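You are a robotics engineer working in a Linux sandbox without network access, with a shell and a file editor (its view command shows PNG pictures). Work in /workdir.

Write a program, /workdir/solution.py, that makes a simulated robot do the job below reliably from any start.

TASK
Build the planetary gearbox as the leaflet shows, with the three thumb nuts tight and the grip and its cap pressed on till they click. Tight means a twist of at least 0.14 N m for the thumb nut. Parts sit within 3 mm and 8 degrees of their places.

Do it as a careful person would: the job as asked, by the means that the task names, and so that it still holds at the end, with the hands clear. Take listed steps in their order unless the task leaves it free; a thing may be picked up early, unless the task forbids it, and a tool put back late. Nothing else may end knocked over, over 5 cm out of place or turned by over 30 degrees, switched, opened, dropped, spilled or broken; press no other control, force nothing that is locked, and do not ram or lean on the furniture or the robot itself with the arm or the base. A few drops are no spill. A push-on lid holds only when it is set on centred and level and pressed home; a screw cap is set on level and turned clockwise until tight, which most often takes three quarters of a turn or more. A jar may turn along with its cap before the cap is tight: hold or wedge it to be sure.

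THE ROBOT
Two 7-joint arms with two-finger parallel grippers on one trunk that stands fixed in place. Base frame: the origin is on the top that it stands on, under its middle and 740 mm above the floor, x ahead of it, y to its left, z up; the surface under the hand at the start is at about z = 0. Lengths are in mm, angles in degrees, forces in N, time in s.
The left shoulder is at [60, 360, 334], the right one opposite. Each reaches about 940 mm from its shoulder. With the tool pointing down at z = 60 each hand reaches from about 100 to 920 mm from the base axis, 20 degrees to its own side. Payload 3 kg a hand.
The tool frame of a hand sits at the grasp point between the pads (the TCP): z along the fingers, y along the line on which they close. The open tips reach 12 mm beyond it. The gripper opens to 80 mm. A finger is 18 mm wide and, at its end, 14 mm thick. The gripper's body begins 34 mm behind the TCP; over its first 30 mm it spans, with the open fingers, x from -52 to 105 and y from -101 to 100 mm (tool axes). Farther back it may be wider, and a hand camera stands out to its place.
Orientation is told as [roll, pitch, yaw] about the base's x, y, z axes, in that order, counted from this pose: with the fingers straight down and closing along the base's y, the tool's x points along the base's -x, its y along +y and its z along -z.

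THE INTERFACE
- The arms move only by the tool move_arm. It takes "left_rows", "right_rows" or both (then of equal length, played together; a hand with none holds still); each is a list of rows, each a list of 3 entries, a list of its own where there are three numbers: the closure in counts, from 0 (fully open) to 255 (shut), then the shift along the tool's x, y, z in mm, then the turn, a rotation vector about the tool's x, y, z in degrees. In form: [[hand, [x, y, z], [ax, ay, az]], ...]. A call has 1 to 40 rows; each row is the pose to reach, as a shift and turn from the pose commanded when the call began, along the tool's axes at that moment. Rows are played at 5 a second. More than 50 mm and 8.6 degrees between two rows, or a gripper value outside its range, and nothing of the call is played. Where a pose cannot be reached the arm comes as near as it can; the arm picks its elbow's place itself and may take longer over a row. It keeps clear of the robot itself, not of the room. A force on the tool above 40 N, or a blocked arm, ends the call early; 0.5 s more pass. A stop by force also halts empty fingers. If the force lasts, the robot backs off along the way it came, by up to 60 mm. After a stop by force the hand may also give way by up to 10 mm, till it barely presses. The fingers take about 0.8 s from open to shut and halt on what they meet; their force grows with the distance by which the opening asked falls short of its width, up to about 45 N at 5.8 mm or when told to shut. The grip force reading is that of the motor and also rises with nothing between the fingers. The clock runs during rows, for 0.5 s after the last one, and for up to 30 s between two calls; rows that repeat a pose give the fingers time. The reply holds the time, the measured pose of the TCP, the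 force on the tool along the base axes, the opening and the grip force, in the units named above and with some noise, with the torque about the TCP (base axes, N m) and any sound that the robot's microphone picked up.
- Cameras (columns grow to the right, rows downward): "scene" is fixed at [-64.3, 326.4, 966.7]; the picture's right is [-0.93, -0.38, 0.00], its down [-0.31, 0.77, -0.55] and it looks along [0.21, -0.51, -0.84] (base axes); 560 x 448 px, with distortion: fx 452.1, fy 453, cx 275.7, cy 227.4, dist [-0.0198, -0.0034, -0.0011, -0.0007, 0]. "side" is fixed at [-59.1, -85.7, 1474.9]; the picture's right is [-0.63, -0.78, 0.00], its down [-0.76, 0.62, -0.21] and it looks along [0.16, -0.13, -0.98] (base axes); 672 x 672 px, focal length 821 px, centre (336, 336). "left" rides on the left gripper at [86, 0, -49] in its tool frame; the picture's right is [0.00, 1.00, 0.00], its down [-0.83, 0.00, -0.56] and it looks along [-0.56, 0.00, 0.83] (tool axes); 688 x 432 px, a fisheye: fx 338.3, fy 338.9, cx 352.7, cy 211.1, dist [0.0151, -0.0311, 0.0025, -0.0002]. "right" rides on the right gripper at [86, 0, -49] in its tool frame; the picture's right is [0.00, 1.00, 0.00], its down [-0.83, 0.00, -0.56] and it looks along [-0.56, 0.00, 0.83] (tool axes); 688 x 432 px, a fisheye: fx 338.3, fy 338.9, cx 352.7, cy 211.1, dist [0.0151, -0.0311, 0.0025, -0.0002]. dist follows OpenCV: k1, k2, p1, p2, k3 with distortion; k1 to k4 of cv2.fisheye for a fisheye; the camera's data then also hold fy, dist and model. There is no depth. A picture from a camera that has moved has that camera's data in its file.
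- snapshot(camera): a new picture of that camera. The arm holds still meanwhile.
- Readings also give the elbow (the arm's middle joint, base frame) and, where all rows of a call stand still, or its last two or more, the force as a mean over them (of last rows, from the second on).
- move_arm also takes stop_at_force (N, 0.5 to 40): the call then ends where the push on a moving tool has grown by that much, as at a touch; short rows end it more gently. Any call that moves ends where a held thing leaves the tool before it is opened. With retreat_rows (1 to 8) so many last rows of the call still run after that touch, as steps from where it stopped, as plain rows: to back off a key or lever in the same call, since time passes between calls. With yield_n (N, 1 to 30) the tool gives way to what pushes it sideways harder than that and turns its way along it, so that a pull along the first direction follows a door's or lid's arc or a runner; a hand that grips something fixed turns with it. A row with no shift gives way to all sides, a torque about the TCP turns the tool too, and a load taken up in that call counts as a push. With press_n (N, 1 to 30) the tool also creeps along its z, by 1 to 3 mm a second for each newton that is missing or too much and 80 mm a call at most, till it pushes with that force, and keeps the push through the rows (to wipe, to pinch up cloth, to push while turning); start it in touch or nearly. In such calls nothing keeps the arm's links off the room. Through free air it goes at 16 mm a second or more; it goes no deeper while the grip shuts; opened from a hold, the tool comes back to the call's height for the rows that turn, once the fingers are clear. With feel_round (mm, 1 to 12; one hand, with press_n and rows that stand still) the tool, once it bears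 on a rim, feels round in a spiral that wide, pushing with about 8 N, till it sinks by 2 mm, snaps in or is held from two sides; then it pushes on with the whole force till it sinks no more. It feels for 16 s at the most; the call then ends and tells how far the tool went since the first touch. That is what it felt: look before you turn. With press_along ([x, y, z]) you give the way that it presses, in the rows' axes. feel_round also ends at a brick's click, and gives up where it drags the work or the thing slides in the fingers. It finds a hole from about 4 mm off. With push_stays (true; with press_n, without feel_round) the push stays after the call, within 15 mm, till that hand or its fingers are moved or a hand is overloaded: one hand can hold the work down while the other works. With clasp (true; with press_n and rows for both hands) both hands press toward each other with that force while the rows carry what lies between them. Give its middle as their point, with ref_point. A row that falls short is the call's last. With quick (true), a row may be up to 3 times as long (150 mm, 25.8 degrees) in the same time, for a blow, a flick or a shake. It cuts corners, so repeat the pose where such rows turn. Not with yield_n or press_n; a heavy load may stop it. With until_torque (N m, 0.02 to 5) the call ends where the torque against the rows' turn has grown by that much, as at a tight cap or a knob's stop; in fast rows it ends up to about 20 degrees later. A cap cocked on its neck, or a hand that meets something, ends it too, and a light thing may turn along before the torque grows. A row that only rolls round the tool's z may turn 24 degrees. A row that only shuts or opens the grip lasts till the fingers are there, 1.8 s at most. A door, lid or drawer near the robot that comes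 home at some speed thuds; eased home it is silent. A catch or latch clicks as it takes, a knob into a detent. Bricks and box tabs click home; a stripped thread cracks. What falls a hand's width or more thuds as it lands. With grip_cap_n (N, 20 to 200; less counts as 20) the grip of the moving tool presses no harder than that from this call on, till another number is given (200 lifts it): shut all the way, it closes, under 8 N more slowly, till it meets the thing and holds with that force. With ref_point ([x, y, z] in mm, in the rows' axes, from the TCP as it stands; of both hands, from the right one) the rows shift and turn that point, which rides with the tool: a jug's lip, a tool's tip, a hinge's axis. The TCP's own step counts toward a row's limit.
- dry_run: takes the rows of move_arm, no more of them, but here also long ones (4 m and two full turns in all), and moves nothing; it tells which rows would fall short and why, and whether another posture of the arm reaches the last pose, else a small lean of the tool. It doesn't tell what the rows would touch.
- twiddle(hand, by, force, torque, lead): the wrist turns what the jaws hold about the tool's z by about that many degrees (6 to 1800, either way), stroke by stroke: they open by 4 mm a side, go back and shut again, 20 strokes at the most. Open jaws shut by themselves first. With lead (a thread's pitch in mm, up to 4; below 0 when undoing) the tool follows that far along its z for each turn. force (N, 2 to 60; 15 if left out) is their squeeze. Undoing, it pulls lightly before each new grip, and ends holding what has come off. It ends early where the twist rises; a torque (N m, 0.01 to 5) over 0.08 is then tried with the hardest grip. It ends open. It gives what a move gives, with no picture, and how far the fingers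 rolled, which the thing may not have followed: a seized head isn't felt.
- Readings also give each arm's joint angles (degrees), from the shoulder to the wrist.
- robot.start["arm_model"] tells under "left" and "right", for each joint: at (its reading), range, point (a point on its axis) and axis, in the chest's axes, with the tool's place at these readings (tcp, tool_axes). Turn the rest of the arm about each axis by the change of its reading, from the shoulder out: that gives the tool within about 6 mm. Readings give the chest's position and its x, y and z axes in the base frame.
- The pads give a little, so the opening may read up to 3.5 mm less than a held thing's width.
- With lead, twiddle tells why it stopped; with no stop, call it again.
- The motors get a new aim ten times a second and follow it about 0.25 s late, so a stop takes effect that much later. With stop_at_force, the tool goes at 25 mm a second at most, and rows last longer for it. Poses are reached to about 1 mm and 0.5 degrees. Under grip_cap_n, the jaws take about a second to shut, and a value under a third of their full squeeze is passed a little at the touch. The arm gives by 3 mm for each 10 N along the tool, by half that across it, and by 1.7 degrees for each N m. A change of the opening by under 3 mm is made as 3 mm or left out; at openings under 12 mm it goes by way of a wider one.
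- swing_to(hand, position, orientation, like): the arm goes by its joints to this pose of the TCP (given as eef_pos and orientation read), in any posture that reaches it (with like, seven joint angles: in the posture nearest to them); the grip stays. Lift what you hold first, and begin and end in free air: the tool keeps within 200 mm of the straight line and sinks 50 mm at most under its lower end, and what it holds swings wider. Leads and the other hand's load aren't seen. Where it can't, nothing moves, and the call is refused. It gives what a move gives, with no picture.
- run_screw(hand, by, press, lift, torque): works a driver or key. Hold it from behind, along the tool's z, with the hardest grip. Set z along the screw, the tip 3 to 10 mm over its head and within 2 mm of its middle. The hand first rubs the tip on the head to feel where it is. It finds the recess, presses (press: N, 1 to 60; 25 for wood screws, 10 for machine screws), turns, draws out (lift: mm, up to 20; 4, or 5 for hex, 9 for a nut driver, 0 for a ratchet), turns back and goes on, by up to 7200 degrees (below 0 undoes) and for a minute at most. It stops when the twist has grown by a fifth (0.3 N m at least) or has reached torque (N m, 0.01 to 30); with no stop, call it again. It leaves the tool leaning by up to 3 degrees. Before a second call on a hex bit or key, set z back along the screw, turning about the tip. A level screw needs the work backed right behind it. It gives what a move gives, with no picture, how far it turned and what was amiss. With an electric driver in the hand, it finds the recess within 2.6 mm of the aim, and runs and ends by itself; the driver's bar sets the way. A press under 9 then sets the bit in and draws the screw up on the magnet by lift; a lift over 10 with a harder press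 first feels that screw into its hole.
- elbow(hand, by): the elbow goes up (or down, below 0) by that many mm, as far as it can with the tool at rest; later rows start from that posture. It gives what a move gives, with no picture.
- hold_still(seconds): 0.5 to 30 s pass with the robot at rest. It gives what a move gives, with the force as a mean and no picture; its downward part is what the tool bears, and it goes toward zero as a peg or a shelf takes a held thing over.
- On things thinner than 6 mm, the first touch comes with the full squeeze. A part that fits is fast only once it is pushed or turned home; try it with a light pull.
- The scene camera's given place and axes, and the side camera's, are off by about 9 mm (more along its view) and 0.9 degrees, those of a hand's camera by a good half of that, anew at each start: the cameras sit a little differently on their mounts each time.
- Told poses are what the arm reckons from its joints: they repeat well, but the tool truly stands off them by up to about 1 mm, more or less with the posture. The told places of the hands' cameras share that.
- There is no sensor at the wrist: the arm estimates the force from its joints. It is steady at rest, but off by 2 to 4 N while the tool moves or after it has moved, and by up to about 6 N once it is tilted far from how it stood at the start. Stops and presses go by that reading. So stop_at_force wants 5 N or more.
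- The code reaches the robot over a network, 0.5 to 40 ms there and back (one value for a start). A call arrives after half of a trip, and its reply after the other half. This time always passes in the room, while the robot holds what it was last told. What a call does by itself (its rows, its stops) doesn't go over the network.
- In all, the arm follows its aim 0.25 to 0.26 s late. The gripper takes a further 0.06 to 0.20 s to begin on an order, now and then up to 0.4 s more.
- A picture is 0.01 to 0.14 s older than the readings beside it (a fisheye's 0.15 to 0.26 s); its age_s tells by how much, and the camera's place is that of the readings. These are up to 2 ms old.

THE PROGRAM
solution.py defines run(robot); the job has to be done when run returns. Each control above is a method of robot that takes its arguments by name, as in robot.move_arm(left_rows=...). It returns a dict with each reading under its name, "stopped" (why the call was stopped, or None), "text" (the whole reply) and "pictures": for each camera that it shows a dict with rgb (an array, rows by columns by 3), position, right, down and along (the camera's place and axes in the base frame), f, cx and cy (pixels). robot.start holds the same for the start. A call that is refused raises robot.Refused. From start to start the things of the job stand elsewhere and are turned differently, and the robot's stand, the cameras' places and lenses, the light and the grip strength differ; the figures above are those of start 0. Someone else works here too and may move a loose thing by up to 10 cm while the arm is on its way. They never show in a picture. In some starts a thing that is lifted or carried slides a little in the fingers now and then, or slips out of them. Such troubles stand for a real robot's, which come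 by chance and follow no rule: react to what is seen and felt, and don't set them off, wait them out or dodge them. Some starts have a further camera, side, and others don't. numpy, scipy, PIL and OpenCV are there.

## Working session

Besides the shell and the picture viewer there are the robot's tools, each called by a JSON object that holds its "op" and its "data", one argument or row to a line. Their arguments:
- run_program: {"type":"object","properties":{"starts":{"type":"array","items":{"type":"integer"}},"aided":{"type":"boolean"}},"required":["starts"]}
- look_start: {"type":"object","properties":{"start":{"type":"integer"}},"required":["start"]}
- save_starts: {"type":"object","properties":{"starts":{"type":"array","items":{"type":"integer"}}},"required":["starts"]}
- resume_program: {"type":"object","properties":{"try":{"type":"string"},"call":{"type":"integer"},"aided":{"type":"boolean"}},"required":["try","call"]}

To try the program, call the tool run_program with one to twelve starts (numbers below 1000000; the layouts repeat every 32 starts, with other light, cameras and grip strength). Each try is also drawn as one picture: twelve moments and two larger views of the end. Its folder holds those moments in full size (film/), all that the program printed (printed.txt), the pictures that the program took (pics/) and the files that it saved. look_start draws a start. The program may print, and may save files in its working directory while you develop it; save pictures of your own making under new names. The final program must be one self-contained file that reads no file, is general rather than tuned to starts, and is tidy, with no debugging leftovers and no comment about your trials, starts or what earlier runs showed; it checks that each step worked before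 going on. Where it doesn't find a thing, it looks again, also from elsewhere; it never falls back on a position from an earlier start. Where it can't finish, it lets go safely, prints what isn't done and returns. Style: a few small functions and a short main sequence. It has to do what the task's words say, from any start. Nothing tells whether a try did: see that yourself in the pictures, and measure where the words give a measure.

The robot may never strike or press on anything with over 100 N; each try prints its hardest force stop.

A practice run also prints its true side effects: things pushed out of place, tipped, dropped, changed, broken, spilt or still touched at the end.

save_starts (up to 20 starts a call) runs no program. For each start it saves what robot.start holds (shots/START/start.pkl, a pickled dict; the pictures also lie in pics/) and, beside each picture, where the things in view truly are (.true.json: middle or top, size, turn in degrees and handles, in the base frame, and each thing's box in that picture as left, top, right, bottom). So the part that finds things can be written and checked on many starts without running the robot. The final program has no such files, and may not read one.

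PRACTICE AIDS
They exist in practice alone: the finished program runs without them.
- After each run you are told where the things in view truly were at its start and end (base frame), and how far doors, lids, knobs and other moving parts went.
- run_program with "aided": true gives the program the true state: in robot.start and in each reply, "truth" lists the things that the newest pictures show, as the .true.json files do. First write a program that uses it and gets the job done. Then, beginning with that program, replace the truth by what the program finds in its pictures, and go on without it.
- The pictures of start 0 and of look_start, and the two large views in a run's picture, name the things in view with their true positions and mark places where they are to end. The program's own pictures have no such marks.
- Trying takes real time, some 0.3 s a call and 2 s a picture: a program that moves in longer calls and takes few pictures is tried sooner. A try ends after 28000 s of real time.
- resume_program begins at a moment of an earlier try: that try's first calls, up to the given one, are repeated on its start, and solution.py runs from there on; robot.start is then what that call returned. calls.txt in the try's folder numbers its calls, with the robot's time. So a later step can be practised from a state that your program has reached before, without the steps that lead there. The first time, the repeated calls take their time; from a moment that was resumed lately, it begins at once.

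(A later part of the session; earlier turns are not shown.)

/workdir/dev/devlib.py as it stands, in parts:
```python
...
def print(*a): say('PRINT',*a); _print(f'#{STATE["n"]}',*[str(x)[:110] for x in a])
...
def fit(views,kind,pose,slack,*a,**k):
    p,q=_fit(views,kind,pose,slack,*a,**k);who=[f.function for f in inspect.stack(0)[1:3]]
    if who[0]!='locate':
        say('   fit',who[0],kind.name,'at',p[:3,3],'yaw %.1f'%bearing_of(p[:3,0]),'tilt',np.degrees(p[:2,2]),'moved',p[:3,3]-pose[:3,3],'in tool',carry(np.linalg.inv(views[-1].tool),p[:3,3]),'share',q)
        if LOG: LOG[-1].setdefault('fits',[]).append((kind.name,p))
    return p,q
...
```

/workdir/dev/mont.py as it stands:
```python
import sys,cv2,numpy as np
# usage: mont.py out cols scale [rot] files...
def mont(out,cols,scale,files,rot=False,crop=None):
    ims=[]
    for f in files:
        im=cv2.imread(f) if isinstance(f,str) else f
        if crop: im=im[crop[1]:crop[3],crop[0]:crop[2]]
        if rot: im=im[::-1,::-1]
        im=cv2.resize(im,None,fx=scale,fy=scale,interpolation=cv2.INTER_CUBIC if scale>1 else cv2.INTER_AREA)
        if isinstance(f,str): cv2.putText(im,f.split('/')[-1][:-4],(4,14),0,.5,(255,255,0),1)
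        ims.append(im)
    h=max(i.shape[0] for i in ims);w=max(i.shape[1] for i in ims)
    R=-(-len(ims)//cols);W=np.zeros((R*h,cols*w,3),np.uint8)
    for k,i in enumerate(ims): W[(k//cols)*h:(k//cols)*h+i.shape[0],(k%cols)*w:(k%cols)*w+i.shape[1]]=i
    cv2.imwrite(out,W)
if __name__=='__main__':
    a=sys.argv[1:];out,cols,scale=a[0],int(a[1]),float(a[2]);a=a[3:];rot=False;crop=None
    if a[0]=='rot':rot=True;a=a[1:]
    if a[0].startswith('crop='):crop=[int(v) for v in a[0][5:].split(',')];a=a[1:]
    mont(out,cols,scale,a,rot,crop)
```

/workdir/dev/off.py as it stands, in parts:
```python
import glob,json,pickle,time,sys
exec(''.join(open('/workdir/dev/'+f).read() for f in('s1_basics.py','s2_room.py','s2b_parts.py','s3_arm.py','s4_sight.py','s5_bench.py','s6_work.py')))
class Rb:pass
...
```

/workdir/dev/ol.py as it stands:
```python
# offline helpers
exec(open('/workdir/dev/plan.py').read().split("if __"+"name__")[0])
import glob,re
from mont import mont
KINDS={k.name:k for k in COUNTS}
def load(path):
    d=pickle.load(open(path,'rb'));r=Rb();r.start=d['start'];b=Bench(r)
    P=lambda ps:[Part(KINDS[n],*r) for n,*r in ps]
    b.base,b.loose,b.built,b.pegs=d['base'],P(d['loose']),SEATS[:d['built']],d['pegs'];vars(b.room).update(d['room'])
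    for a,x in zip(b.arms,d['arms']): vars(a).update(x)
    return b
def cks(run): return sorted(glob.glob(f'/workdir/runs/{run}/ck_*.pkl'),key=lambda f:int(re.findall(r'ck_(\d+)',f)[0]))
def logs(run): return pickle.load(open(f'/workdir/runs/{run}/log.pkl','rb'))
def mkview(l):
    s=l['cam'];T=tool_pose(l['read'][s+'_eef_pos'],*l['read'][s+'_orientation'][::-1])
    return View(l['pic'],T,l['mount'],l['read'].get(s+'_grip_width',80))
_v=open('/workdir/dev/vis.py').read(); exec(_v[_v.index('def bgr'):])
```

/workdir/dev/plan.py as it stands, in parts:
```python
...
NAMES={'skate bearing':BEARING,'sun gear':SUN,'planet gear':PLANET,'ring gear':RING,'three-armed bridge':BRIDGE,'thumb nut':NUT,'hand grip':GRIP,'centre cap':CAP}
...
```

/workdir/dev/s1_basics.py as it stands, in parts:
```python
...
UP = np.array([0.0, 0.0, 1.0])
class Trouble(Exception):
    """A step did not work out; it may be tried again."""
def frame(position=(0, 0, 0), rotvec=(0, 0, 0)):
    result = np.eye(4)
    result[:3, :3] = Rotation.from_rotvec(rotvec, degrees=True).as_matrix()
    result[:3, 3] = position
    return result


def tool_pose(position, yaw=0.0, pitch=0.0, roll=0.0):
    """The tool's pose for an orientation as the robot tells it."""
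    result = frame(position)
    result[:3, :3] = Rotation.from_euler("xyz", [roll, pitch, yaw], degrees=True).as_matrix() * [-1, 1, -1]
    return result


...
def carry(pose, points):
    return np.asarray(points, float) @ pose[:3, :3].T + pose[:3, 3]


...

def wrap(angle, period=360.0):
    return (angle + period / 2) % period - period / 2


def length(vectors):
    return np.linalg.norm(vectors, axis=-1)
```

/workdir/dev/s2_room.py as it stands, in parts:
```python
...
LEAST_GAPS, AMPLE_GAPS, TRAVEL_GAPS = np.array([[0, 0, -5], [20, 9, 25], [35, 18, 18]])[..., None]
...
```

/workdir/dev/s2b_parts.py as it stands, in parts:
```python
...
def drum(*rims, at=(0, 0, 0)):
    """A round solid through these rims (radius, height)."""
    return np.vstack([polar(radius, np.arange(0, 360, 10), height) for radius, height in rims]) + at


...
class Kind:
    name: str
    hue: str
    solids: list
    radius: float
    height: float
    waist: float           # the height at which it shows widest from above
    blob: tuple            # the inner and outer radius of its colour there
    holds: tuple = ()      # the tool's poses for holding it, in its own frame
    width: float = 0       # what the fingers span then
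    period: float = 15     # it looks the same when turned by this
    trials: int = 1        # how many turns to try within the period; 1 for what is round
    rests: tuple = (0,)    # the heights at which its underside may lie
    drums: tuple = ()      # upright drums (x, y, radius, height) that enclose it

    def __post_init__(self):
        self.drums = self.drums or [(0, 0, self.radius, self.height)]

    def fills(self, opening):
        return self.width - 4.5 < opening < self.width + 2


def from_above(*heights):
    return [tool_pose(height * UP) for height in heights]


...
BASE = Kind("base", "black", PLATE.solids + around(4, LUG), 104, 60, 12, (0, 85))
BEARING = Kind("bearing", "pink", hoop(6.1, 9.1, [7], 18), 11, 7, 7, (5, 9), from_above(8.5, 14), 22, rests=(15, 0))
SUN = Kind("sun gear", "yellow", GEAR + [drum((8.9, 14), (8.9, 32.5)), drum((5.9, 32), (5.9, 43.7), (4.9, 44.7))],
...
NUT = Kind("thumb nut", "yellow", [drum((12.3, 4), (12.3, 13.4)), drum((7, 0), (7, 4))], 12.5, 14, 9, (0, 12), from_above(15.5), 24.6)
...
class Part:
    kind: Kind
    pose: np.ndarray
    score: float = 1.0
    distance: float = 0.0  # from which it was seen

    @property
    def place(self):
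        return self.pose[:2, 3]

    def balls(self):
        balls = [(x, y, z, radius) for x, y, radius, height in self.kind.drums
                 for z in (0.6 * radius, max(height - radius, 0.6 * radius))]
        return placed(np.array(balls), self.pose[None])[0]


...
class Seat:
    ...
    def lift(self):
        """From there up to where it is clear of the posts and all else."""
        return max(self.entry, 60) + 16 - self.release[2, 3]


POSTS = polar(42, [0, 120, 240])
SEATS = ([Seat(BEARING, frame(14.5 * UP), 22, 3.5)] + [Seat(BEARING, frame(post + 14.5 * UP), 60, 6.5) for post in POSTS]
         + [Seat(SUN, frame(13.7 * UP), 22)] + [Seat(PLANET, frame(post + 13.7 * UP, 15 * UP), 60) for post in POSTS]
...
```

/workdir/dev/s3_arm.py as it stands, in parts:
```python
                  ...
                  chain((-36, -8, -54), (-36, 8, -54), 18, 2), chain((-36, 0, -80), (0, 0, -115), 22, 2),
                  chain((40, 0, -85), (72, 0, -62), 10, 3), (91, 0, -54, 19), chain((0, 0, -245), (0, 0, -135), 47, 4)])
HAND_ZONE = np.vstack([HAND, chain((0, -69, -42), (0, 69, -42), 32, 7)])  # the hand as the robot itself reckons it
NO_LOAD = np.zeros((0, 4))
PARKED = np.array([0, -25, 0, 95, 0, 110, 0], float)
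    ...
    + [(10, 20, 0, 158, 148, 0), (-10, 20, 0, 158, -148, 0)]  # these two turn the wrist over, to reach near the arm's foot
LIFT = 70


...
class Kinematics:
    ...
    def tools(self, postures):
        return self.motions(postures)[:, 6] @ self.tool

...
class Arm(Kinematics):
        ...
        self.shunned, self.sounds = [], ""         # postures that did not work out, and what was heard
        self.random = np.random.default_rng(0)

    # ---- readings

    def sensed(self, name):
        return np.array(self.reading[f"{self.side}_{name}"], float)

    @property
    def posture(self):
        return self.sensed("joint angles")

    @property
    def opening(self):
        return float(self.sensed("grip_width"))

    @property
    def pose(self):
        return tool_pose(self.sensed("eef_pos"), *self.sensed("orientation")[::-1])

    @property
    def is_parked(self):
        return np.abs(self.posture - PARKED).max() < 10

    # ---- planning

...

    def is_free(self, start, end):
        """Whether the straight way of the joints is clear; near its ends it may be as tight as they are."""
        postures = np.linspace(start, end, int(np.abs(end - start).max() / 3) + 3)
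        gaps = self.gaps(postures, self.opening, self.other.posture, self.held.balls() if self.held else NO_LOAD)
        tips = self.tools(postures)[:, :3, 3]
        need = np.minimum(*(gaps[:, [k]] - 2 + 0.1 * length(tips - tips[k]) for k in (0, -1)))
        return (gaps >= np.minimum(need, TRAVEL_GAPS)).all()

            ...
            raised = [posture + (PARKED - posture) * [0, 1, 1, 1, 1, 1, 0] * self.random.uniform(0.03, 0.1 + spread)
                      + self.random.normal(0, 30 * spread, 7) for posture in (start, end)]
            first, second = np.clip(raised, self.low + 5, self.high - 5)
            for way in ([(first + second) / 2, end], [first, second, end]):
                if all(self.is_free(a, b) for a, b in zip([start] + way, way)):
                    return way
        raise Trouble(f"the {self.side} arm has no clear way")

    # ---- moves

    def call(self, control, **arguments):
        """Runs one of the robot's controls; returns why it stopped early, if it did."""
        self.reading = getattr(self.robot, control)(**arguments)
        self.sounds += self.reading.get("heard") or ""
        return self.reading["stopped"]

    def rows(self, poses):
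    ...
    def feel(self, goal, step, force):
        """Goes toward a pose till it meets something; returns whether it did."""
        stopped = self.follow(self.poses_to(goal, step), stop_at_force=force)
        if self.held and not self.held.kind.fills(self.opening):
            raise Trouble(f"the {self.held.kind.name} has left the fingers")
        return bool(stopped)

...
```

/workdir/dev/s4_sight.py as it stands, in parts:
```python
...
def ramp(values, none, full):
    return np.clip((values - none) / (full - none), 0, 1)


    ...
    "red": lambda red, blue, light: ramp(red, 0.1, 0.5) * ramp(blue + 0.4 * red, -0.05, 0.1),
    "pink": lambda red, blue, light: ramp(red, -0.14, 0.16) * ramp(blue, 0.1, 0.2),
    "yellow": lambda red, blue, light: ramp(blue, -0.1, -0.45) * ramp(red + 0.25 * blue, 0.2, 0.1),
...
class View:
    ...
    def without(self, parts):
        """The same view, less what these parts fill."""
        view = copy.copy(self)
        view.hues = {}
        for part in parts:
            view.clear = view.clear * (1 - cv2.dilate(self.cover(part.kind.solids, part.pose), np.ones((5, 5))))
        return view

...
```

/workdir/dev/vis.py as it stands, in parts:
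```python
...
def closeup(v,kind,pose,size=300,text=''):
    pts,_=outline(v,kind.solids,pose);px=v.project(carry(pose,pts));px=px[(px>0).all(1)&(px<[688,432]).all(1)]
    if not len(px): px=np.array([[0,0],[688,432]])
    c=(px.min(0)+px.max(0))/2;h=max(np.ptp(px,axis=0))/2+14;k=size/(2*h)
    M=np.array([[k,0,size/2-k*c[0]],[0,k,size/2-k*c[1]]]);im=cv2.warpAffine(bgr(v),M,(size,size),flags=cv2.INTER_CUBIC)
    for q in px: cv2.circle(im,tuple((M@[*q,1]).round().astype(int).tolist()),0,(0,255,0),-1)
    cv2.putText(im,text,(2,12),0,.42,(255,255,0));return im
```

```bash
cd /workdir/dev; mkdir -p old/v018; cp s*.py devlib.py old/v018/
python3 - <<'EOF'
import re
def sub(path, old, new, count=1):
    t=open(path).read(); assert t.count(old)>=1, (path, old); open(path,'w').write(t.replace(old,new,count))

# ---- s1
sub('s1_basics.py','''def tool_pose(''','''def about(point, rotvec):
    """A turn about a point."""
    return frame(point, rotvec) @ frame(-np.asarray(point))


def tool_pose(''')
sub('s1_basics.py','''def wrap(''','''def tilt_of(pose):
    return np.degrees(np.arccos(np.clip(pose[..., 2, 2], -1, 1)))


def wrap(''')

# ---- s2b
sub('s2b_parts.py','''        self.drums = self.drums or [(0, 0, self.radius, self.height)]

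    def fills(self, opening):
        return self.width - 4.5 < opening < self.width + 2
''','''        self.drums = self.drums or [(0, 0, self.radius, self.height)]
        self.hull = np.vstack(self.solids + list(self.hidden))
        self.berth = max(16, 0.7 * self.radius)  # the room to leave under it when it is carried
''')
sub('s2b_parts.py','''    drums: tuple = ()      # upright drums (x, y, radius, height) that enclose it
''','''    drums: tuple = ()      # upright drums (x, y, radius, height) that enclose it
    hidden: tuple = ()     # solids that don't have its colour
''')
sub('s2b_parts.py','''from_above(8.5, 14), 22, rests=(15, 0))''','''from_above(8.5, 14), 22, rests=(15, 0),
               hidden=[drum((11, 0), (11, 7))])''')
sub('s2b_parts.py','''    distance: float = 0.0  # from which it was seen
''','''    distance: float = 0.0  # from which it was seen
    askew: bool = False    # it is tipped, or lies on something
''')
sub('s2b_parts.py','''    def balls(self):''','''    @property
    def heights(self):
        return carry(self.pose, self.kind.hull)[:, 2]

    def drums(self):
        if self.askew:
            return [(x, y, radius, z + radius) for x, y, z, radius in self.balls()]
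        return [(*carry(self.pose, (x, y, 0))[:2], radius, self.pose[2, 3] + height) for x, y, radius, height in self.kind.drums]

    def balls(self):''')
sub('s2b_parts.py','''max(self.entry, 60) + 16 - self''','''max(self.entry, 60) + self.kind.berth - self''')
sub('s2b_parts.py','''60, 6.5) for post''','''60, 12) for post''')

# ---- s3
sub('s3_arm.py','(91, 0, -54, 19)','(94, 0, -60, 17)')
sub('s3_arm.py','''LIFT = 70
''','')
sub('s3_arm.py','''    @property
    def is_parked(self):''','''    @property
    def has_lost(self):
        return self.held is not None and self.opening < 3

    @property
    def is_parked(self):''')
t=open('s3_arm.py').read()
a=t.index('    def is_free'); b=t.index('    # ---- moves')
t=t[:a]+'''    def is_free(self, stops):
        """Whether the way of the joints through these postures is clear; near its ends it may be as tight as they are."""
        postures = np.vstack([np.linspace(a, b, int(np.abs(b - a).max() / 3) + 3) for a, b in zip(stops, stops[1:])])
        load = self.held.balls() + (0, 0, 0, self.held.kind.radius / 3) if self.held else NO_LOAD
        gaps = self.gaps(postures, self.opening, self.other.posture, load)
        tips = self.tools(postures)[:, :3, 3]
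        need = np.minimum(*(gaps[:, [k]] - 2 + 0.1 * length(tips - tips[k]) for k in (0, -1)))
        return (gaps >= np.minimum(need, TRAVEL_GAPS)).all()

    def route(self, end):
        """Postures to go through on a clear way to the given one."""
        start = self.posture
        if self.is_free([start, end]):
            return [end]
        for spread in np.linspace(0, 1, 200):
            raised = [posture + (PARKED - posture) * [0, 1, 1, 1, 1, 1, 0] * self.random.uniform(0.03, 0.1 + spread)
                      + self.random.normal(0, 30 * spread, 7) for posture in (start, end)]
            first, second = np.clip(raised, self.low + 5, self.high - 5)
            for way in ([(first + second) / 2, end], [first, second, end]):
                if self.is_free([start] + way):
                    return way
        raise Trouble(f"the {self.side} arm has no clear way")

'''+t[b:]
open('s3_arm.py','w').write(t)
sub('s3_arm.py','''        if self.held and not self.held.kind.fills(self.opening):
''','''        if self.has_lost:
''')

# ---- s4
sub('s4_sight.py','''ramp(red, -0.14, 0.16) * ramp(blue, 0.1, 0.2),''','''ramp(blue, 0.1, 0.2) * np.maximum(
        ramp(red, -0.14, 0.16), ramp((red + 0.15) * light, 0.015, 0.06) * ramp(light, 1.5, 1.2)),''')
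EOF
grep -n "see_hold" ../runs/018_start{101,103,115,127}/out.txt | grep picture | awk '{print $1,$3}' | tr '\n' ' '
python3 - <<'EOF'
import pickle
L=pickle.load(open('/workdir/runs/018_start103/log.pkl','rb'))
l=[l for l in L if l['tag']=='see_hold'][8]
print([t for t in l['truth'] if 'ring' in t['name']], l['fits'])
EOF
```

```text
../runs/018_start101/out.txt:101:#132 28 ../runs/018_start101/out.txt:128:#159 33 ../runs/018_start101/out.txt:165:#196 38 ../runs/018_start101/out.txt:192:#223 43 ../runs/018_start101/out.txt:226:#257 48 ../runs/018_start101/out.txt:247:#280 52 ../runs/018_start101/out.txt:274:#307 57 ../runs/018_start101/out.txt:305:#339 62 ../runs/018_start101/out.txt:335:#369 67 ../runs/018_start101/out.txt:355:#391 71 ../runs/018_start101/out.txt:384:#420 76 ../runs/018_start101/out.txt:412:#448 81 ../runs/018_start101/out.txt:440:#476 86 ../runs/018_start101/out.txt:478:#511 91 ../runs/018_start101/out.txt:524:#554 96 ../runs/018_start101/out.txt:566:#593 101 ../runs/018_start101/out.txt:601:#628 106 ../runs/018_start103/out.txt:102:#133 28 ../runs/018_start103/out.txt:129:#160 33 ../runs/018_start103/out.txt:156:#187 38 ../runs/018_start103/out.txt:183:#214 43 ../runs/018_start103/out.txt:212:#243 48 ../runs/018_start103/out.txt:239:#270 53 ../runs/018_start103/out.txt:266:#297 58 ../runs/018_start103/out.txt:295:#326 63 ../runs/018_start103/out.txt:326:#357 68 ../runs/018_start103/out.txt:361:#391 73 ../runs/018_start103/out.txt:417:#449 84 ../runs/018_start103/out.txt:451:#487 91 ../runs/018_start103/out.txt:507:#541 92 ../runs/018_start103/out.txt:539:#578 99 ../runs/018_start103/out.txt:588:#625 100 ../runs/018_start103/out.txt:620:#662 107 ../runs/018_start103/out.txt:673:#713 108 ../runs/018_start103/out.txt:706:#751 115 ../runs/018_start103/out.txt:732:#781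 119 ../runs/018_start103/out.txt:781:#828 120 ../runs/018_start103/out.txt:787:#832 121 ../runs/018_start115/out.txt:107:#140 28 ../runs/018_start115/out.txt:134:#167 33 ../runs/018_start115/out.txt:179:#210 34 ../runs/018_start115/out.txt:211:#247 41 ../runs/018_start115/out.txt:241:#278 46 ../runs/018_start115/out.txt:269:#307 51 ../runs/018_start115/out.txt:300:#338 56 ../runs/018_start115/out.txt:327:#365 61 ../runs/018_start115/out.txt:357:#395 66 ../runs/018_start115/out.txt:386:#424 71 ../runs/018_start115/out.txt:418:#456 76 ../runs/018_start115/out.txt:446:#484 81 ../runs/018_start115/out.txt:473:#511 86 ../runs/018_start115/out.txt:516:#551 91 ../runs/018_start115/out.txt:538:#575 95 ../runs/018_start115/out.txt:577:#611 100 ../runs/018_start115/out.txt:599:#635 104 ../runs/018_start115/out.txt:639:#672 109 ../runs/018_start115/out.txt:675:#709 114 ../runs/018_start127/out.txt:103:#134 28 ../runs/018_start127/out.txt:131:#163 33 ../runs/018_start127/out.txt:160:#193 38 ../runs/018_start127/out.txt:191:#225 43 ../runs/018_start127/out.txt:219:#253 48 ../runs/018_start127/out.txt:247:#281 53 ../runs/018_start127/out.txt:275:#309 58 ../runs/018_start127/out.txt:304:#339 63 ../runs/018_start127/out.txt:331:#369 67 ../runs/018_start127/out.txt:360:#398 72 ../runs/018_start127/out.txt:393:#431 77 ../runs/018_start127/out.txt:439:#475 78 ../runs/018_start127/out.txt:446:#481 79 ../runs/018_start127/out.txt:453:#487 80 ../runs/018_start127/out.txt:460:#493 81 ../runs/018_start127/out.txt:467:#499 82 ../runs/018_start127/out.txt:474:#505 83 ../runs/018_start127/out.txt:481:#511 84 ../runs/018_start127/out.txt:488:#517 85 ../runs/018_start127/out.txt:495:#523 86 ../runs/018_start127/out.txt:503:#529 87 ../runs/018_start127/out.txt:509:#535 88 [{'name': 'skate bearing',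 'centre': [382.0, 100.0, 18.0], 'size': [22.0, 22.0, 7.0], 'yaw': -32.0, 'tilt': 0, 'foot_top_z': [14.0, 21.0]}, {'name': 'skate bearing', 'centre': [319.0, 136.0, 18.0], 'size': [22.0, 22.0, 7.0], 'yaw': -42.0, 'tilt': 0, 'foot_top_z': [14.0, 21.0]}, {'name': 'skate bearing', 'centre': [340.0, 100.0, 18.0], 'size': [22.0, 22.0, 7.0], 'yaw': -58.0, 'tilt': 0, 'foot_top_z': [14.0, 21.0]}, {'name': 'skate bearing', 'centre': [319.0, 64.0, 18.0], 'size': [22.0, 22.0, 7.0], 'yaw': -75.0, 'tilt': 0, 'foot_top_z': [14.0, 21.0]}, {'name': 'ring gear', 'centre': [343.0, 99.0, 65.0], 'size': [154.0, 154.0, 15.0], 'yaw': -32.0, 'tilt': 26, 'foot_top_z': [11.0, 120.0]}, {'name': 'bearing holder', 'centre': [192.0, -119.0, 10.0], 'size': [156.0, 44.0, 20.0], 'yaw': -74.0, 'tilt': 0, 'foot_top_z': [0.0, 20.0]}] [('ring gear', array([[ 9.85297130e-01,  1.70825731e-01,  2.85236800e-03,
         3.39731123e+02],
       [-1.70831735e-01,  9.85298163e-01,  2.01212428e-03,
         9.97113023e+01],
       [-2.46671035e-03, -2.46981525e-03,  9.99993908e-01,
         7.64285990e+01],
       [ 0.00000000e+00,  0.00000000e+00,  0.00000000e+00,
         1.00000000e+00]])), ('ring gear', array([[ 9.86672599e-01,  1.62693106e-01,  2.85236800e-03,
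         3.39732273e+02],
       [-1.62699101e-01,  9.86673681e-01,  2.01212428e-03,
         9.97121136e+01],
       [-2.48699768e-03, -2.44938560e-03,  9.99993908e-01,
         7.68317981e+01],
       [ 0.00000000e+00,  0.00000000e+00,  0.00000000e+00,
         1.00000000e+00]])), ('base', array([[ 9.99998666e-01, -1.63345866e-03,  0.00000000e+00,
         3.39958543e+02],
       [ 1.63345866e-03,  9.99998666e-01,  0.00000000e+00,
         9.94900951e+01],
       [ 0.00000000e+00,  0.00000000e+00,  1.00000000e+00,
        -1.61390023e-01],
       [ 0.00000000e+00,  0.00000000e+00,  0.00000000e+00,
         1.00000000e+00]]))]
```

```bash
cd /workdir/dev; cat > t17.py <<'EOF'
exec(open('/workdir/dev/ol.py').read())
def hyp(plain,kind,tool,held,tilts=(0,-12,12,-24,24,-36,36)):
    out=[]
    for tilt in tilts:
        pose=tool@about(3*UP,(0,tilt,0))@held
        pose,_=fit([plain],kind,pose,[0,0,5,0,0,0],(20,10,4),pivot=frame(pose[:3,3]))
        if tilt:
            pose,sh=fit([plain],kind,pose,[2,0,5,0,8,0],(8,4,2),pivot=tool@frame(3*UP))
        else:
            pose,sh=fit([plain],kind,pose,[0,0,5,0,0,3*(kind.trials>1)],(3,2))
        out.append((sh[0],pose))
    return out
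ims=[]
for run in ('101','103','115','127','119','96'):
    L=logs('018_start'+run);held=None;seen=0
    for l in L:
        if l['tag']=='pick_up' and l.get('fits'):
            name,p=l['fits'][-1];v=mkview(l);kind=KINDS[name];held=np.linalg.inv(v.tool)@p;seen=0
        if l['tag']=='see_hold' and seen<2:
            seen+=1
            v=mkview(l);T=[t for t in l['truth'] if NAMES.get(t['name']) is kind];t=min(T,key=lambda t:length(np.array(t['centre'])-v.tool[:3,3]))
            others=[Part(NAMES[u['name']],frame((*u['centre'][:2],u['foot_top_z'][0]),u['yaw']*UP)) for u in l['truth'] if u is not t and u['name'] in NAMES and NAMES[u['name']].hue==kind.hue]
            t0=time.time();o=hyp(v.without(others),kind,v.tool,held);best=max(o,key=lambda x:x[0])
            if o[0][0]<0.8 or t['tilt']>1 or best[0]>o[0][0]+.05:
                print(run,l['n'],name[:6],'true tilt',t['tilt'],'foot',t['foot_top_z'][0],'| plain %.2f z %.1f'%(o[0][0],Part(kind,o[0][1]).heights.min()),'| best %.2f tilt %.0f foot %.1f'%(best[0],tilt_of(best[1]),Part(kind,best[1]).heights.min()),'%.1fs'%(time.time()-t0))
                if o[0][0]<0.6: ims.append(closeup(v,kind,best[1],260,f"{run} {l['n']}"))
mont('/tmp/a.png',5,1,ims)
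EOF
python3 t17.py
```

```text
101 476 thumb  true tilt 0 foot 77.0 | plain 0.68 z 75.2 | best 0.94 tilt 0 foot 73.4 0.2s
101 511 thumb  true tilt 0 foot 76.0 | plain 0.35 z 75.0 | best 0.83 tilt 11 foot 75.3 0.2s
101 554 thumb  true tilt 0 foot 77.0 | plain 0.62 z 75.5 | best 0.81 tilt 11 foot 64.6 0.2s
101 593 grip true tilt 2 foot 74.0 | plain 0.52 z 76.1 | best 0.69 tilt 6 foot 73.4 0.4s
103 357 ring g true tilt 26 foot 11.0 | plain 0.03 z 76.5 | best 0.13 tilt 36 foot 25.0 1.3s
103 449 thumb  true tilt 180 foot 79.0 | plain 0.69 z 76.2 | best 0.86 tilt 11 foot 71.5 0.2s
103 487 thumb  true tilt 0 foot 77.0 | plain 0.85 z 76.3 | best 0.92 tilt 1 foot 76.3 0.2s
103 541 thumb  true tilt 0 foot 72.0 | plain 0.87 z 70.8 | best 0.94 tilt 9 foot 74.4 0.2s
103 625 thumb  true tilt 0 foot 70.0 | plain 0.77 z 70.4 | best 0.89 tilt 9 foot 72.6 0.2s
103 662 thumb  true tilt 0 foot 76.0 | plain 0.83 z 76.0 | best 0.89 tilt 4 foot 76.4 0.2s
103 713 thumb  true tilt 0 foot 71.0 | plain 0.80 z 70.4 | best 0.91 tilt 9 foot 73.6 0.2s
103 828 thumb  true tilt 0 foot 71.0 | plain 0.79 z 70.5 | best 0.91 tilt 10 foot 73.6 0.2s
115 210 bearin true tilt 16 foot 69.0 | plain 0.26 z 70.9 | best 0.72 tilt 17 foot 68.5 0.4s
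115 484 bridge true tilt 0 foot 77.0 | plain 0.59 z 75.9 | best 0.76 tilt 1 foot 76.2 0.4s
115 511 thumb  true tilt 0 foot 77.0 | plain 0.58 z 74.9 | best 0.92 tilt 0 foot 72.3 0.2s
115 551 thumb  true tilt 0 foot 72.0 | plain 0.84 z 69.6 | best 0.99 tilt 2 foot 68.3 0.2s
115 575 thumb  true tilt 0 foot 76.0 | plain 0.73 z 73.2 | best 0.92 tilt 42 foot 76.9 0.2s
115 635 thumb  true tilt 1 foot 78.0 | plain 0.89 z 74.8 | best 0.95 tilt 12 foot 66.9 0.2s
115 672 grip true tilt 0 foot 75.0 | plain 0.65 z 75.6 | best 0.66 tilt 7 foot 72.3 0.4s
127 431 bridge true tilt 36 foot 58.0 | plain 0.26 z 82.7 | best 1.00 tilt 37 foot 62.9 0.4s
127 475 bridge true tilt 27 foot 48.0 | plain 0.23 z 62.5 | best 1.00 tilt 41 foot 52.9 0.4s
119 466 thumb  true tilt 0 foot 76.0 | plain 0.58 z 74.8 | best 0.95 tilt 0 foot 71.2 0.2s
119 502 thumb  true tilt 1 foot 76.0 | plain 0.61 z 73.5 | best 0.90 tilt 14 foot 74.7 0.2s
119 542 thumb  true tilt 1 foot 77.0 | plain 0.65 z 74.1 | best 0.80 tilt 14 foot 78.3 0.2s
119 578 grip true tilt 0 foot 74.0 | plain 0.83 z 74.6 | best 0.91 tilt 4 foot 72.1 0.4s
```

```bash
cd /workdir/dev; cat > t18.py <<'EOF'
exec(open('/workdir/dev/ol.py').read())
ims=[]
for run,ns in (('101',(476,511,554)),('115',(511,575)),('119',(466,))):
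    L=logs('018_start'+run)
    for l in L:
        if l['n'] in ns and l['tag']=='see_hold':
            v=mkview(l);p=[f for f in l['fits'] if f[0]=='thumb nut'][-1][1]
            t=min([t for t in l['truth'] if 'thumb' in t['name']],key=lambda t:length(np.array(t['centre'])-p[:3,3]))
            p=p.copy();p[2,3]=t['foot_top_z'][0]
            print(t, carry(np.linalg.inv(v.tool),p[:3,3]))
            ims.append(closeup(v,NUT,p,400,f"{run} {l['n']}"))
mont('/tmp/a.png',3,1,ims)
EOF
python3 t18.py
```

```text
{'name': 'thumb nut', 'centre': [380.0, 99.0, 84.0], 'size': [25.0, 25.0, 14.0], 'yaw': 158.0, 'tilt': 0, 'foot_top_z': [77.0, 91.0]} [-0.8 -0.  15.2]
{'name': 'thumb nut', 'centre': [319.0, 136.0, 83.0], 'size': [25.0, 25.0, 14.0], 'yaw': 177.0, 'tilt': 0, 'foot_top_z': [76.0, 90.0]} [-0.6  0.  15.4]
{'name': 'thumb nut', 'centre': [319.0, 65.0, 84.0], 'size': [25.0, 25.0, 14.0], 'yaw': 116.0, 'tilt': 0, 'foot_top_z': [77.0, 91.0]} [-1.1 -0.  15.3]
{'name': 'thumb nut', 'centre': [381.0, -51.0, 84.0], 'size': [25.0, 25.0, 14.0], 'yaw': 153.0, 'tilt': 0, 'foot_top_z': [77.0, 91.0]} [-0.6 -0.1 15.2]
{'name': 'thumb nut', 'centre': [320.0, -13.0, 83.0], 'size': [25.0, 25.0, 14.0], 'yaw': -90.0, 'tilt': 0, 'foot_top_z': [76.0, 90.0]} [-1.4 -0.  15.8]
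{'name': 'thumb nut', 'centre': [382.0, 1.0, 83.0], 'size': [25.0, 25.0, 14.0], 'yaw': -74.0, 'tilt': 0, 'foot_top_z': [76.0, 91.0]} [-0.7  0.3 16.3]
```

View /tmp/a.png

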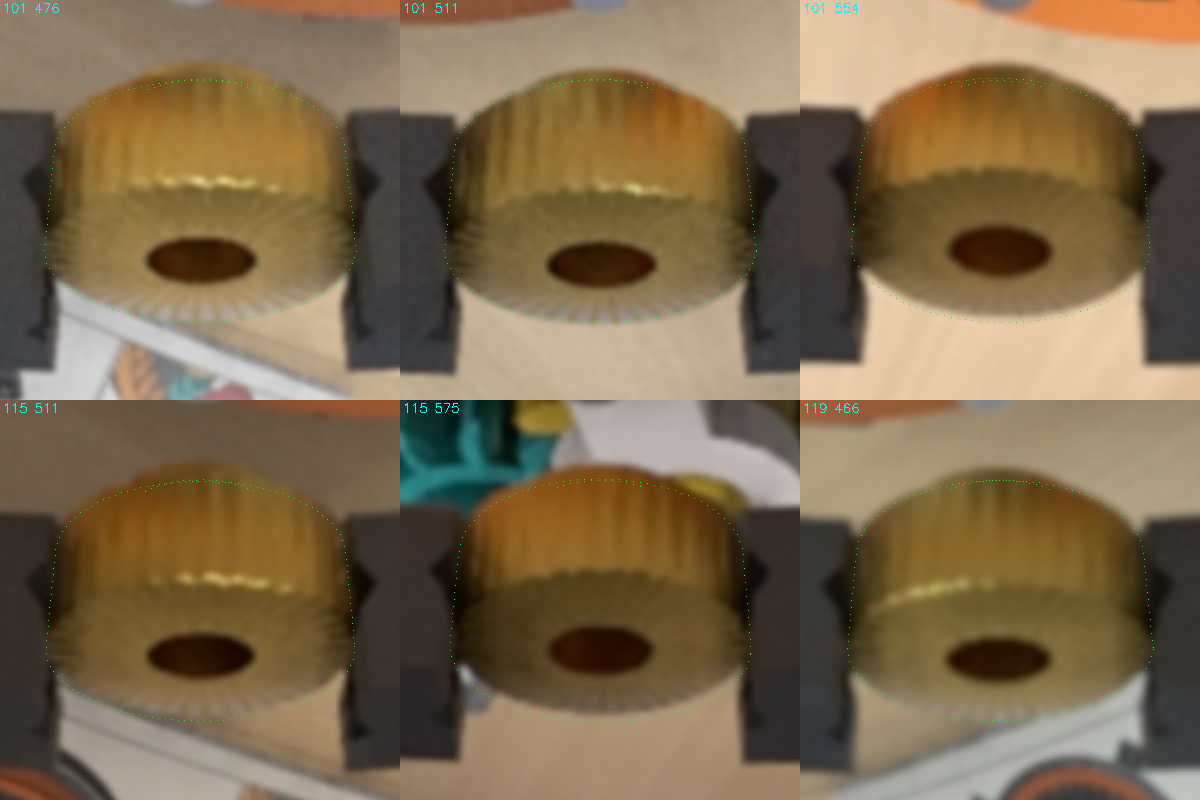

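```bash
cd /workdir/dev; cat > t19.py <<'EOF'
exec(open('/workdir/dev/ol.py').read())
cases=[]
for run in ('101','103','115','119'):
    L=logs('018_start'+run)
    for l in L:
        f=[f for f in l.get('fits',[]) if f[0]=='thumb nut']
        if f and l['tag'] in('see_hold','pick_up','look_at_seat'):
            v=mkview(l);p=f[-1][1]
            T=[t for t in l['truth'] if 'thumb' in t['name']]
            if not T: continue
            t=min(T,key=lambda t:length(np.array(t['centre'])-p[:3,3]))
            if t['tilt']>3 or length(np.array(t['centre'][:2])-p[:2,3])>4: continue
            others=[Part(NAMES[u['name']],frame((*u['centre'][:2],u['foot_top_z'][0]),u['yaw']*UP)) for u in l['truth'] if u is not t and u['name'] in NAMES and NAMES[u['name']].hue=='yellow']
            p=p.copy();p[2,3]=t['centre'][2]-7
            cases.append((l['tag'],v.without(others),p))
print(len(cases))
for solids,name in [([drum((12.3,lo),(12.3,top)),drum((r,0),(r,lo))],f'r{r} lo{lo} top{top}') for r in (7,8,9,10) for lo,top in ((4,13.4),(4,14),(3.5,13.6),(4.7,13.6))]:
    K=Kind('n','yellow',solids,12.5,14,9,(0,12))
    out={}
    for tag,v,p in cases:
        q,sh=fit([v],K,p,[0,0,5,0,0,0] if tag!='pick_up' else [2,2,0,0,0,0],(10,4,2))
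        out.setdefault(tag,[]).append((sh[0],q[2,3]-p[2,3],(np.linalg.inv(v.tool)@q-np.linalg.inv(v.tool)@p)[0,3]))
    print(name,' | '.join(f'{k[:6]} sh {np.mean(np.array(x)[:,0]):.2f} min {np.min(np.array(x)[:,0]):.2f} dz {np.mean(np.array(x)[:,1]):.1f} dx {np.mean(np.array(x)[:,2]):.1f}' for k,x in out.items()))
EOF
python3 t19.py
```

```text
66
r7 lo4 top13.4 pick_u sh 0.78 min 0.50 dz -0.0 dx 1.2 | see_ho sh 0.77 min 0.36 dz -1.3 dx -0.1 | look_a sh 0.86 min 0.82 dz -0.9 dx -0.0
r7 lo4 top14 pick_u sh 0.72 min 0.52 dz -0.0 dx 1.2 | see_ho sh 0.67 min 0.36 dz -1.6 dx -0.1 | look_a sh 0.83 min 0.76 dz -1.3 dx -0.0
r7 lo3.5 top13.6 pick_u sh 0.71 min 0.46 dz -0.0 dx 0.7 | see_ho sh 0.64 min 0.31 dz -1.2 dx -0.1 | look_a sh 0.82 min 0.76 dz -0.9 dx -0.0
r7 lo4.7 top13.6 pick_u sh 0.80 min 0.48 dz -0.0 dx 1.8 | see_ho sh 0.83 min 0.41 dz -1.6 dx -0.1 | look_a sh 0.87 min 0.85 dz -1.2 dx -0.0
r8 lo4 top13.4 pick_u sh 0.78 min 0.46 dz -0.0 dx 1.1 | see_ho sh 0.77 min 0.46 dz -1.1 dx -0.1 | look_a sh 0.86 min 0.82 dz -0.9 dx -0.0
r8 lo4 top14 pick_u sh 0.73 min 0.47 dz -0.0 dx 1.1 | see_ho sh 0.71 min 0.47 dz -1.4 dx -0.1 | look_a sh 0.83 min 0.76 dz -1.3 dx -0.0
r8 lo3.5 top13.6 pick_u sh 0.75 min 0.56 dz -0.0 dx 0.7 | see_ho sh 0.70 min 0.51 dz -1.1 dx -0.1 | look_a sh 0.82 min 0.76 dz -0.9 dx -0.0
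r8 lo4.7 top13.6 pick_u sh 0.75 min 0.40 dz -0.0 dx 1.6 | see_ho sh 0.77 min 0.30 dz -1.5 dx -0.1 | look_a sh 0.86 min 0.85 dz -1.2 dx -0.0
r9 lo4 top13.4 pick_u sh 0.71 min 0.28 dz -0.0 dx 0.8 | see_ho sh 0.71 min 0.09 dz -1.0 dx -0.1 | look_a sh 0.87 min 0.80 dz -0.9 dx -0.0
r9 lo4 top14 pick_u sh 0.64 min 0.24 dz -0.0 dx 0.7 | see_ho sh 0.67 min 0.34 dz -1.2 dx -0.1 | look_a sh 0.84 min 0.73 dz -1.3 dx -0.0
r9 lo3.5 top13.6 pick_u sh 0.73 min 0.41 dz -0.0 dx 0.4 | see_ho sh 0.68 min 0.38 dz -0.8 dx -0.1 | look_a sh 0.83 min 0.75 dz -0.9 dx -0.0
r9 lo4.7 top13.6 pick_u sh 0.63 min 0.24 dz -0.0 dx 1.3 | see_ho sh 0.66 min 0.35 dz -1.5 dx -0.1 | look_a sh 0.88 min 0.80 dz -1.2 dx -0.0
r10 lo4 top13.4 pick_u sh 0.57 min 0.26 dz -0.0 dx 0.2 | see_ho sh 0.57 min 0.16 dz -0.9 dx -0.1 | look_a sh 0.81 min 0.75 dz -0.7 dx -0.0
r10 lo4 top14 pick_u sh 0.53 min 0.32 dz -0.0 dx -0.0 | see_ho sh 0.56 min 0.28 dz -1.2 dx -0.1 | look_a sh 0.73 min 0.68 dz -1.1 dx -0.0
r10 lo3.5 top13.6 pick_u sh 0.58 min 0.33 dz -0.0 dx -0.1 | see_ho sh 0.59 min 0.28 dz -0.6 dx -0.1 | look_a sh 0.81 min 0.72 dz -0.7 dx -0.0
r10 lo4.7 top13.6 pick_u sh 0.55 min 0.24 dz -0.0 dx 0.4 | see_ho sh 0.60 min 0.30 dz -1.5 dx -0.1 | look_a sh 0.79 min 0.76 dz -0.9 dx -0.0
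```

```bash
cd /workdir/dev; sed -i 's/for r in (7,8,9,10) for lo,top in ((4,13.4),(4,14),(3.5,13.6),(4.7,13.6))/for r in (7.5,8.5,9.5) for lo,top in ((4,12.8),(3.3,12.8),(3.3,12.2),(2.7,12.2),(4,12.2))/' t19.py; python3 t19.py
```

```text
66
r7.5 lo4 top12.8 pick_u sh 0.85 min 0.61 dz -0.0 dx 1.1 | see_ho sh 0.85 min 0.62 dz -0.9 dx -0.0 | look_a sh 0.88 min 0.84 dz -0.4 dx -0.0
r7.5 lo3.3 top12.8 pick_u sh 0.79 min 0.48 dz -0.0 dx 0.5 | see_ho sh 0.76 min 0.41 dz -0.7 dx -0.0 | look_a sh 0.86 min 0.79 dz -0.2 dx -0.0
r7.5 lo3.3 top12.2 pick_u sh 0.86 min 0.62 dz -0.0 dx 0.5 | see_ho sh 0.82 min 0.57 dz -0.3 dx 0.0 | look_a sh 0.87 min 0.84 dz 0.2 dx -0.0
r7.5 lo2.7 top12.2 pick_u sh 0.79 min 0.52 dz -0.0 dx -0.2 | see_ho sh 0.73 min 0.40 dz -0.1 dx 0.0 | look_a sh 0.86 min 0.79 dz 0.4 dx -0.0
r7.5 lo4 top12.2 pick_u sh 0.90 min 0.54 dz -0.0 dx 1.1 | see_ho sh 0.85 min 0.61 dz -0.6 dx 0.0 | look_a sh 0.86 min 0.82 dz 0.2 dx -0.0
r8.5 lo4 top12.8 pick_u sh 0.80 min 0.41 dz -0.0 dx 1.0 | see_ho sh 0.81 min 0.45 dz -0.8 dx -0.0 | look_a sh 0.86 min 0.83 dz -0.4 dx -0.0
r8.5 lo3.3 top12.8 pick_u sh 0.81 min 0.60 dz -0.0 dx 0.4 | see_ho sh 0.76 min 0.49 dz -0.6 dx -0.0 | look_a sh 0.86 min 0.79 dz -0.2 dx -0.0
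r8.5 lo3.3 top12.2 pick_u sh 0.85 min 0.59 dz -0.0 dx 0.4 | see_ho sh 0.84 min 0.55 dz -0.3 dx 0.0 | look_a sh 0.87 min 0.84 dz 0.2 dx -0.0
r8.5 lo2.7 top12.2 pick_u sh 0.82 min 0.58 dz -0.0 dx -0.1 | see_ho sh 0.75 min 0.35 dz -0.1 dx 0.0 | look_a sh 0.86 min 0.79 dz 0.4 dx -0.0
r8.5 lo4 top12.2 pick_u sh 0.86 min 0.60 dz -0.0 dx 1.0 | see_ho sh 0.84 min 0.60 dz -0.5 dx 0.0 | look_a sh 0.84 min 0.80 dz 0.1 dx -0.0
r9.5 lo4 top12.8 pick_u sh 0.67 min 0.26 dz -0.0 dx 0.6 | see_ho sh 0.67 min 0.29 dz -0.7 dx -0.0 | look_a sh 0.87 min 0.81 dz -0.4 dx -0.0
r9.5 lo3.3 top12.8 pick_u sh 0.74 min 0.34 dz -0.0 dx 0.2 | see_ho sh 0.72 min 0.33 dz -0.4 dx -0.0 | look_a sh 0.86 min 0.76 dz -0.3 dx -0.0
r9.5 lo3.3 top12.2 pick_u sh 0.80 min 0.45 dz -0.0 dx 0.2 | see_ho sh 0.76 min 0.26 dz -0.1 dx 0.0 | look_a sh 0.87 min 0.81 dz 0.1 dx -0.0
r9.5 lo2.7 top12.2 pick_u sh 0.82 min 0.55 dz -0.0 dx -0.3 | see_ho sh 0.76 min 0.48 dz 0.1 dx 0.0 | look_a sh 0.85 min 0.79 dz 0.3 dx -0.0
r9.5 lo4 top12.2 pick_u sh 0.77 min 0.37 dz -0.0 dx 0.6 | see_ho sh 0.76 min 0.47 dz -0.3 dx 0.0 | look_a sh 0.87 min 0.79 dz 0.0 dx -0.0
```

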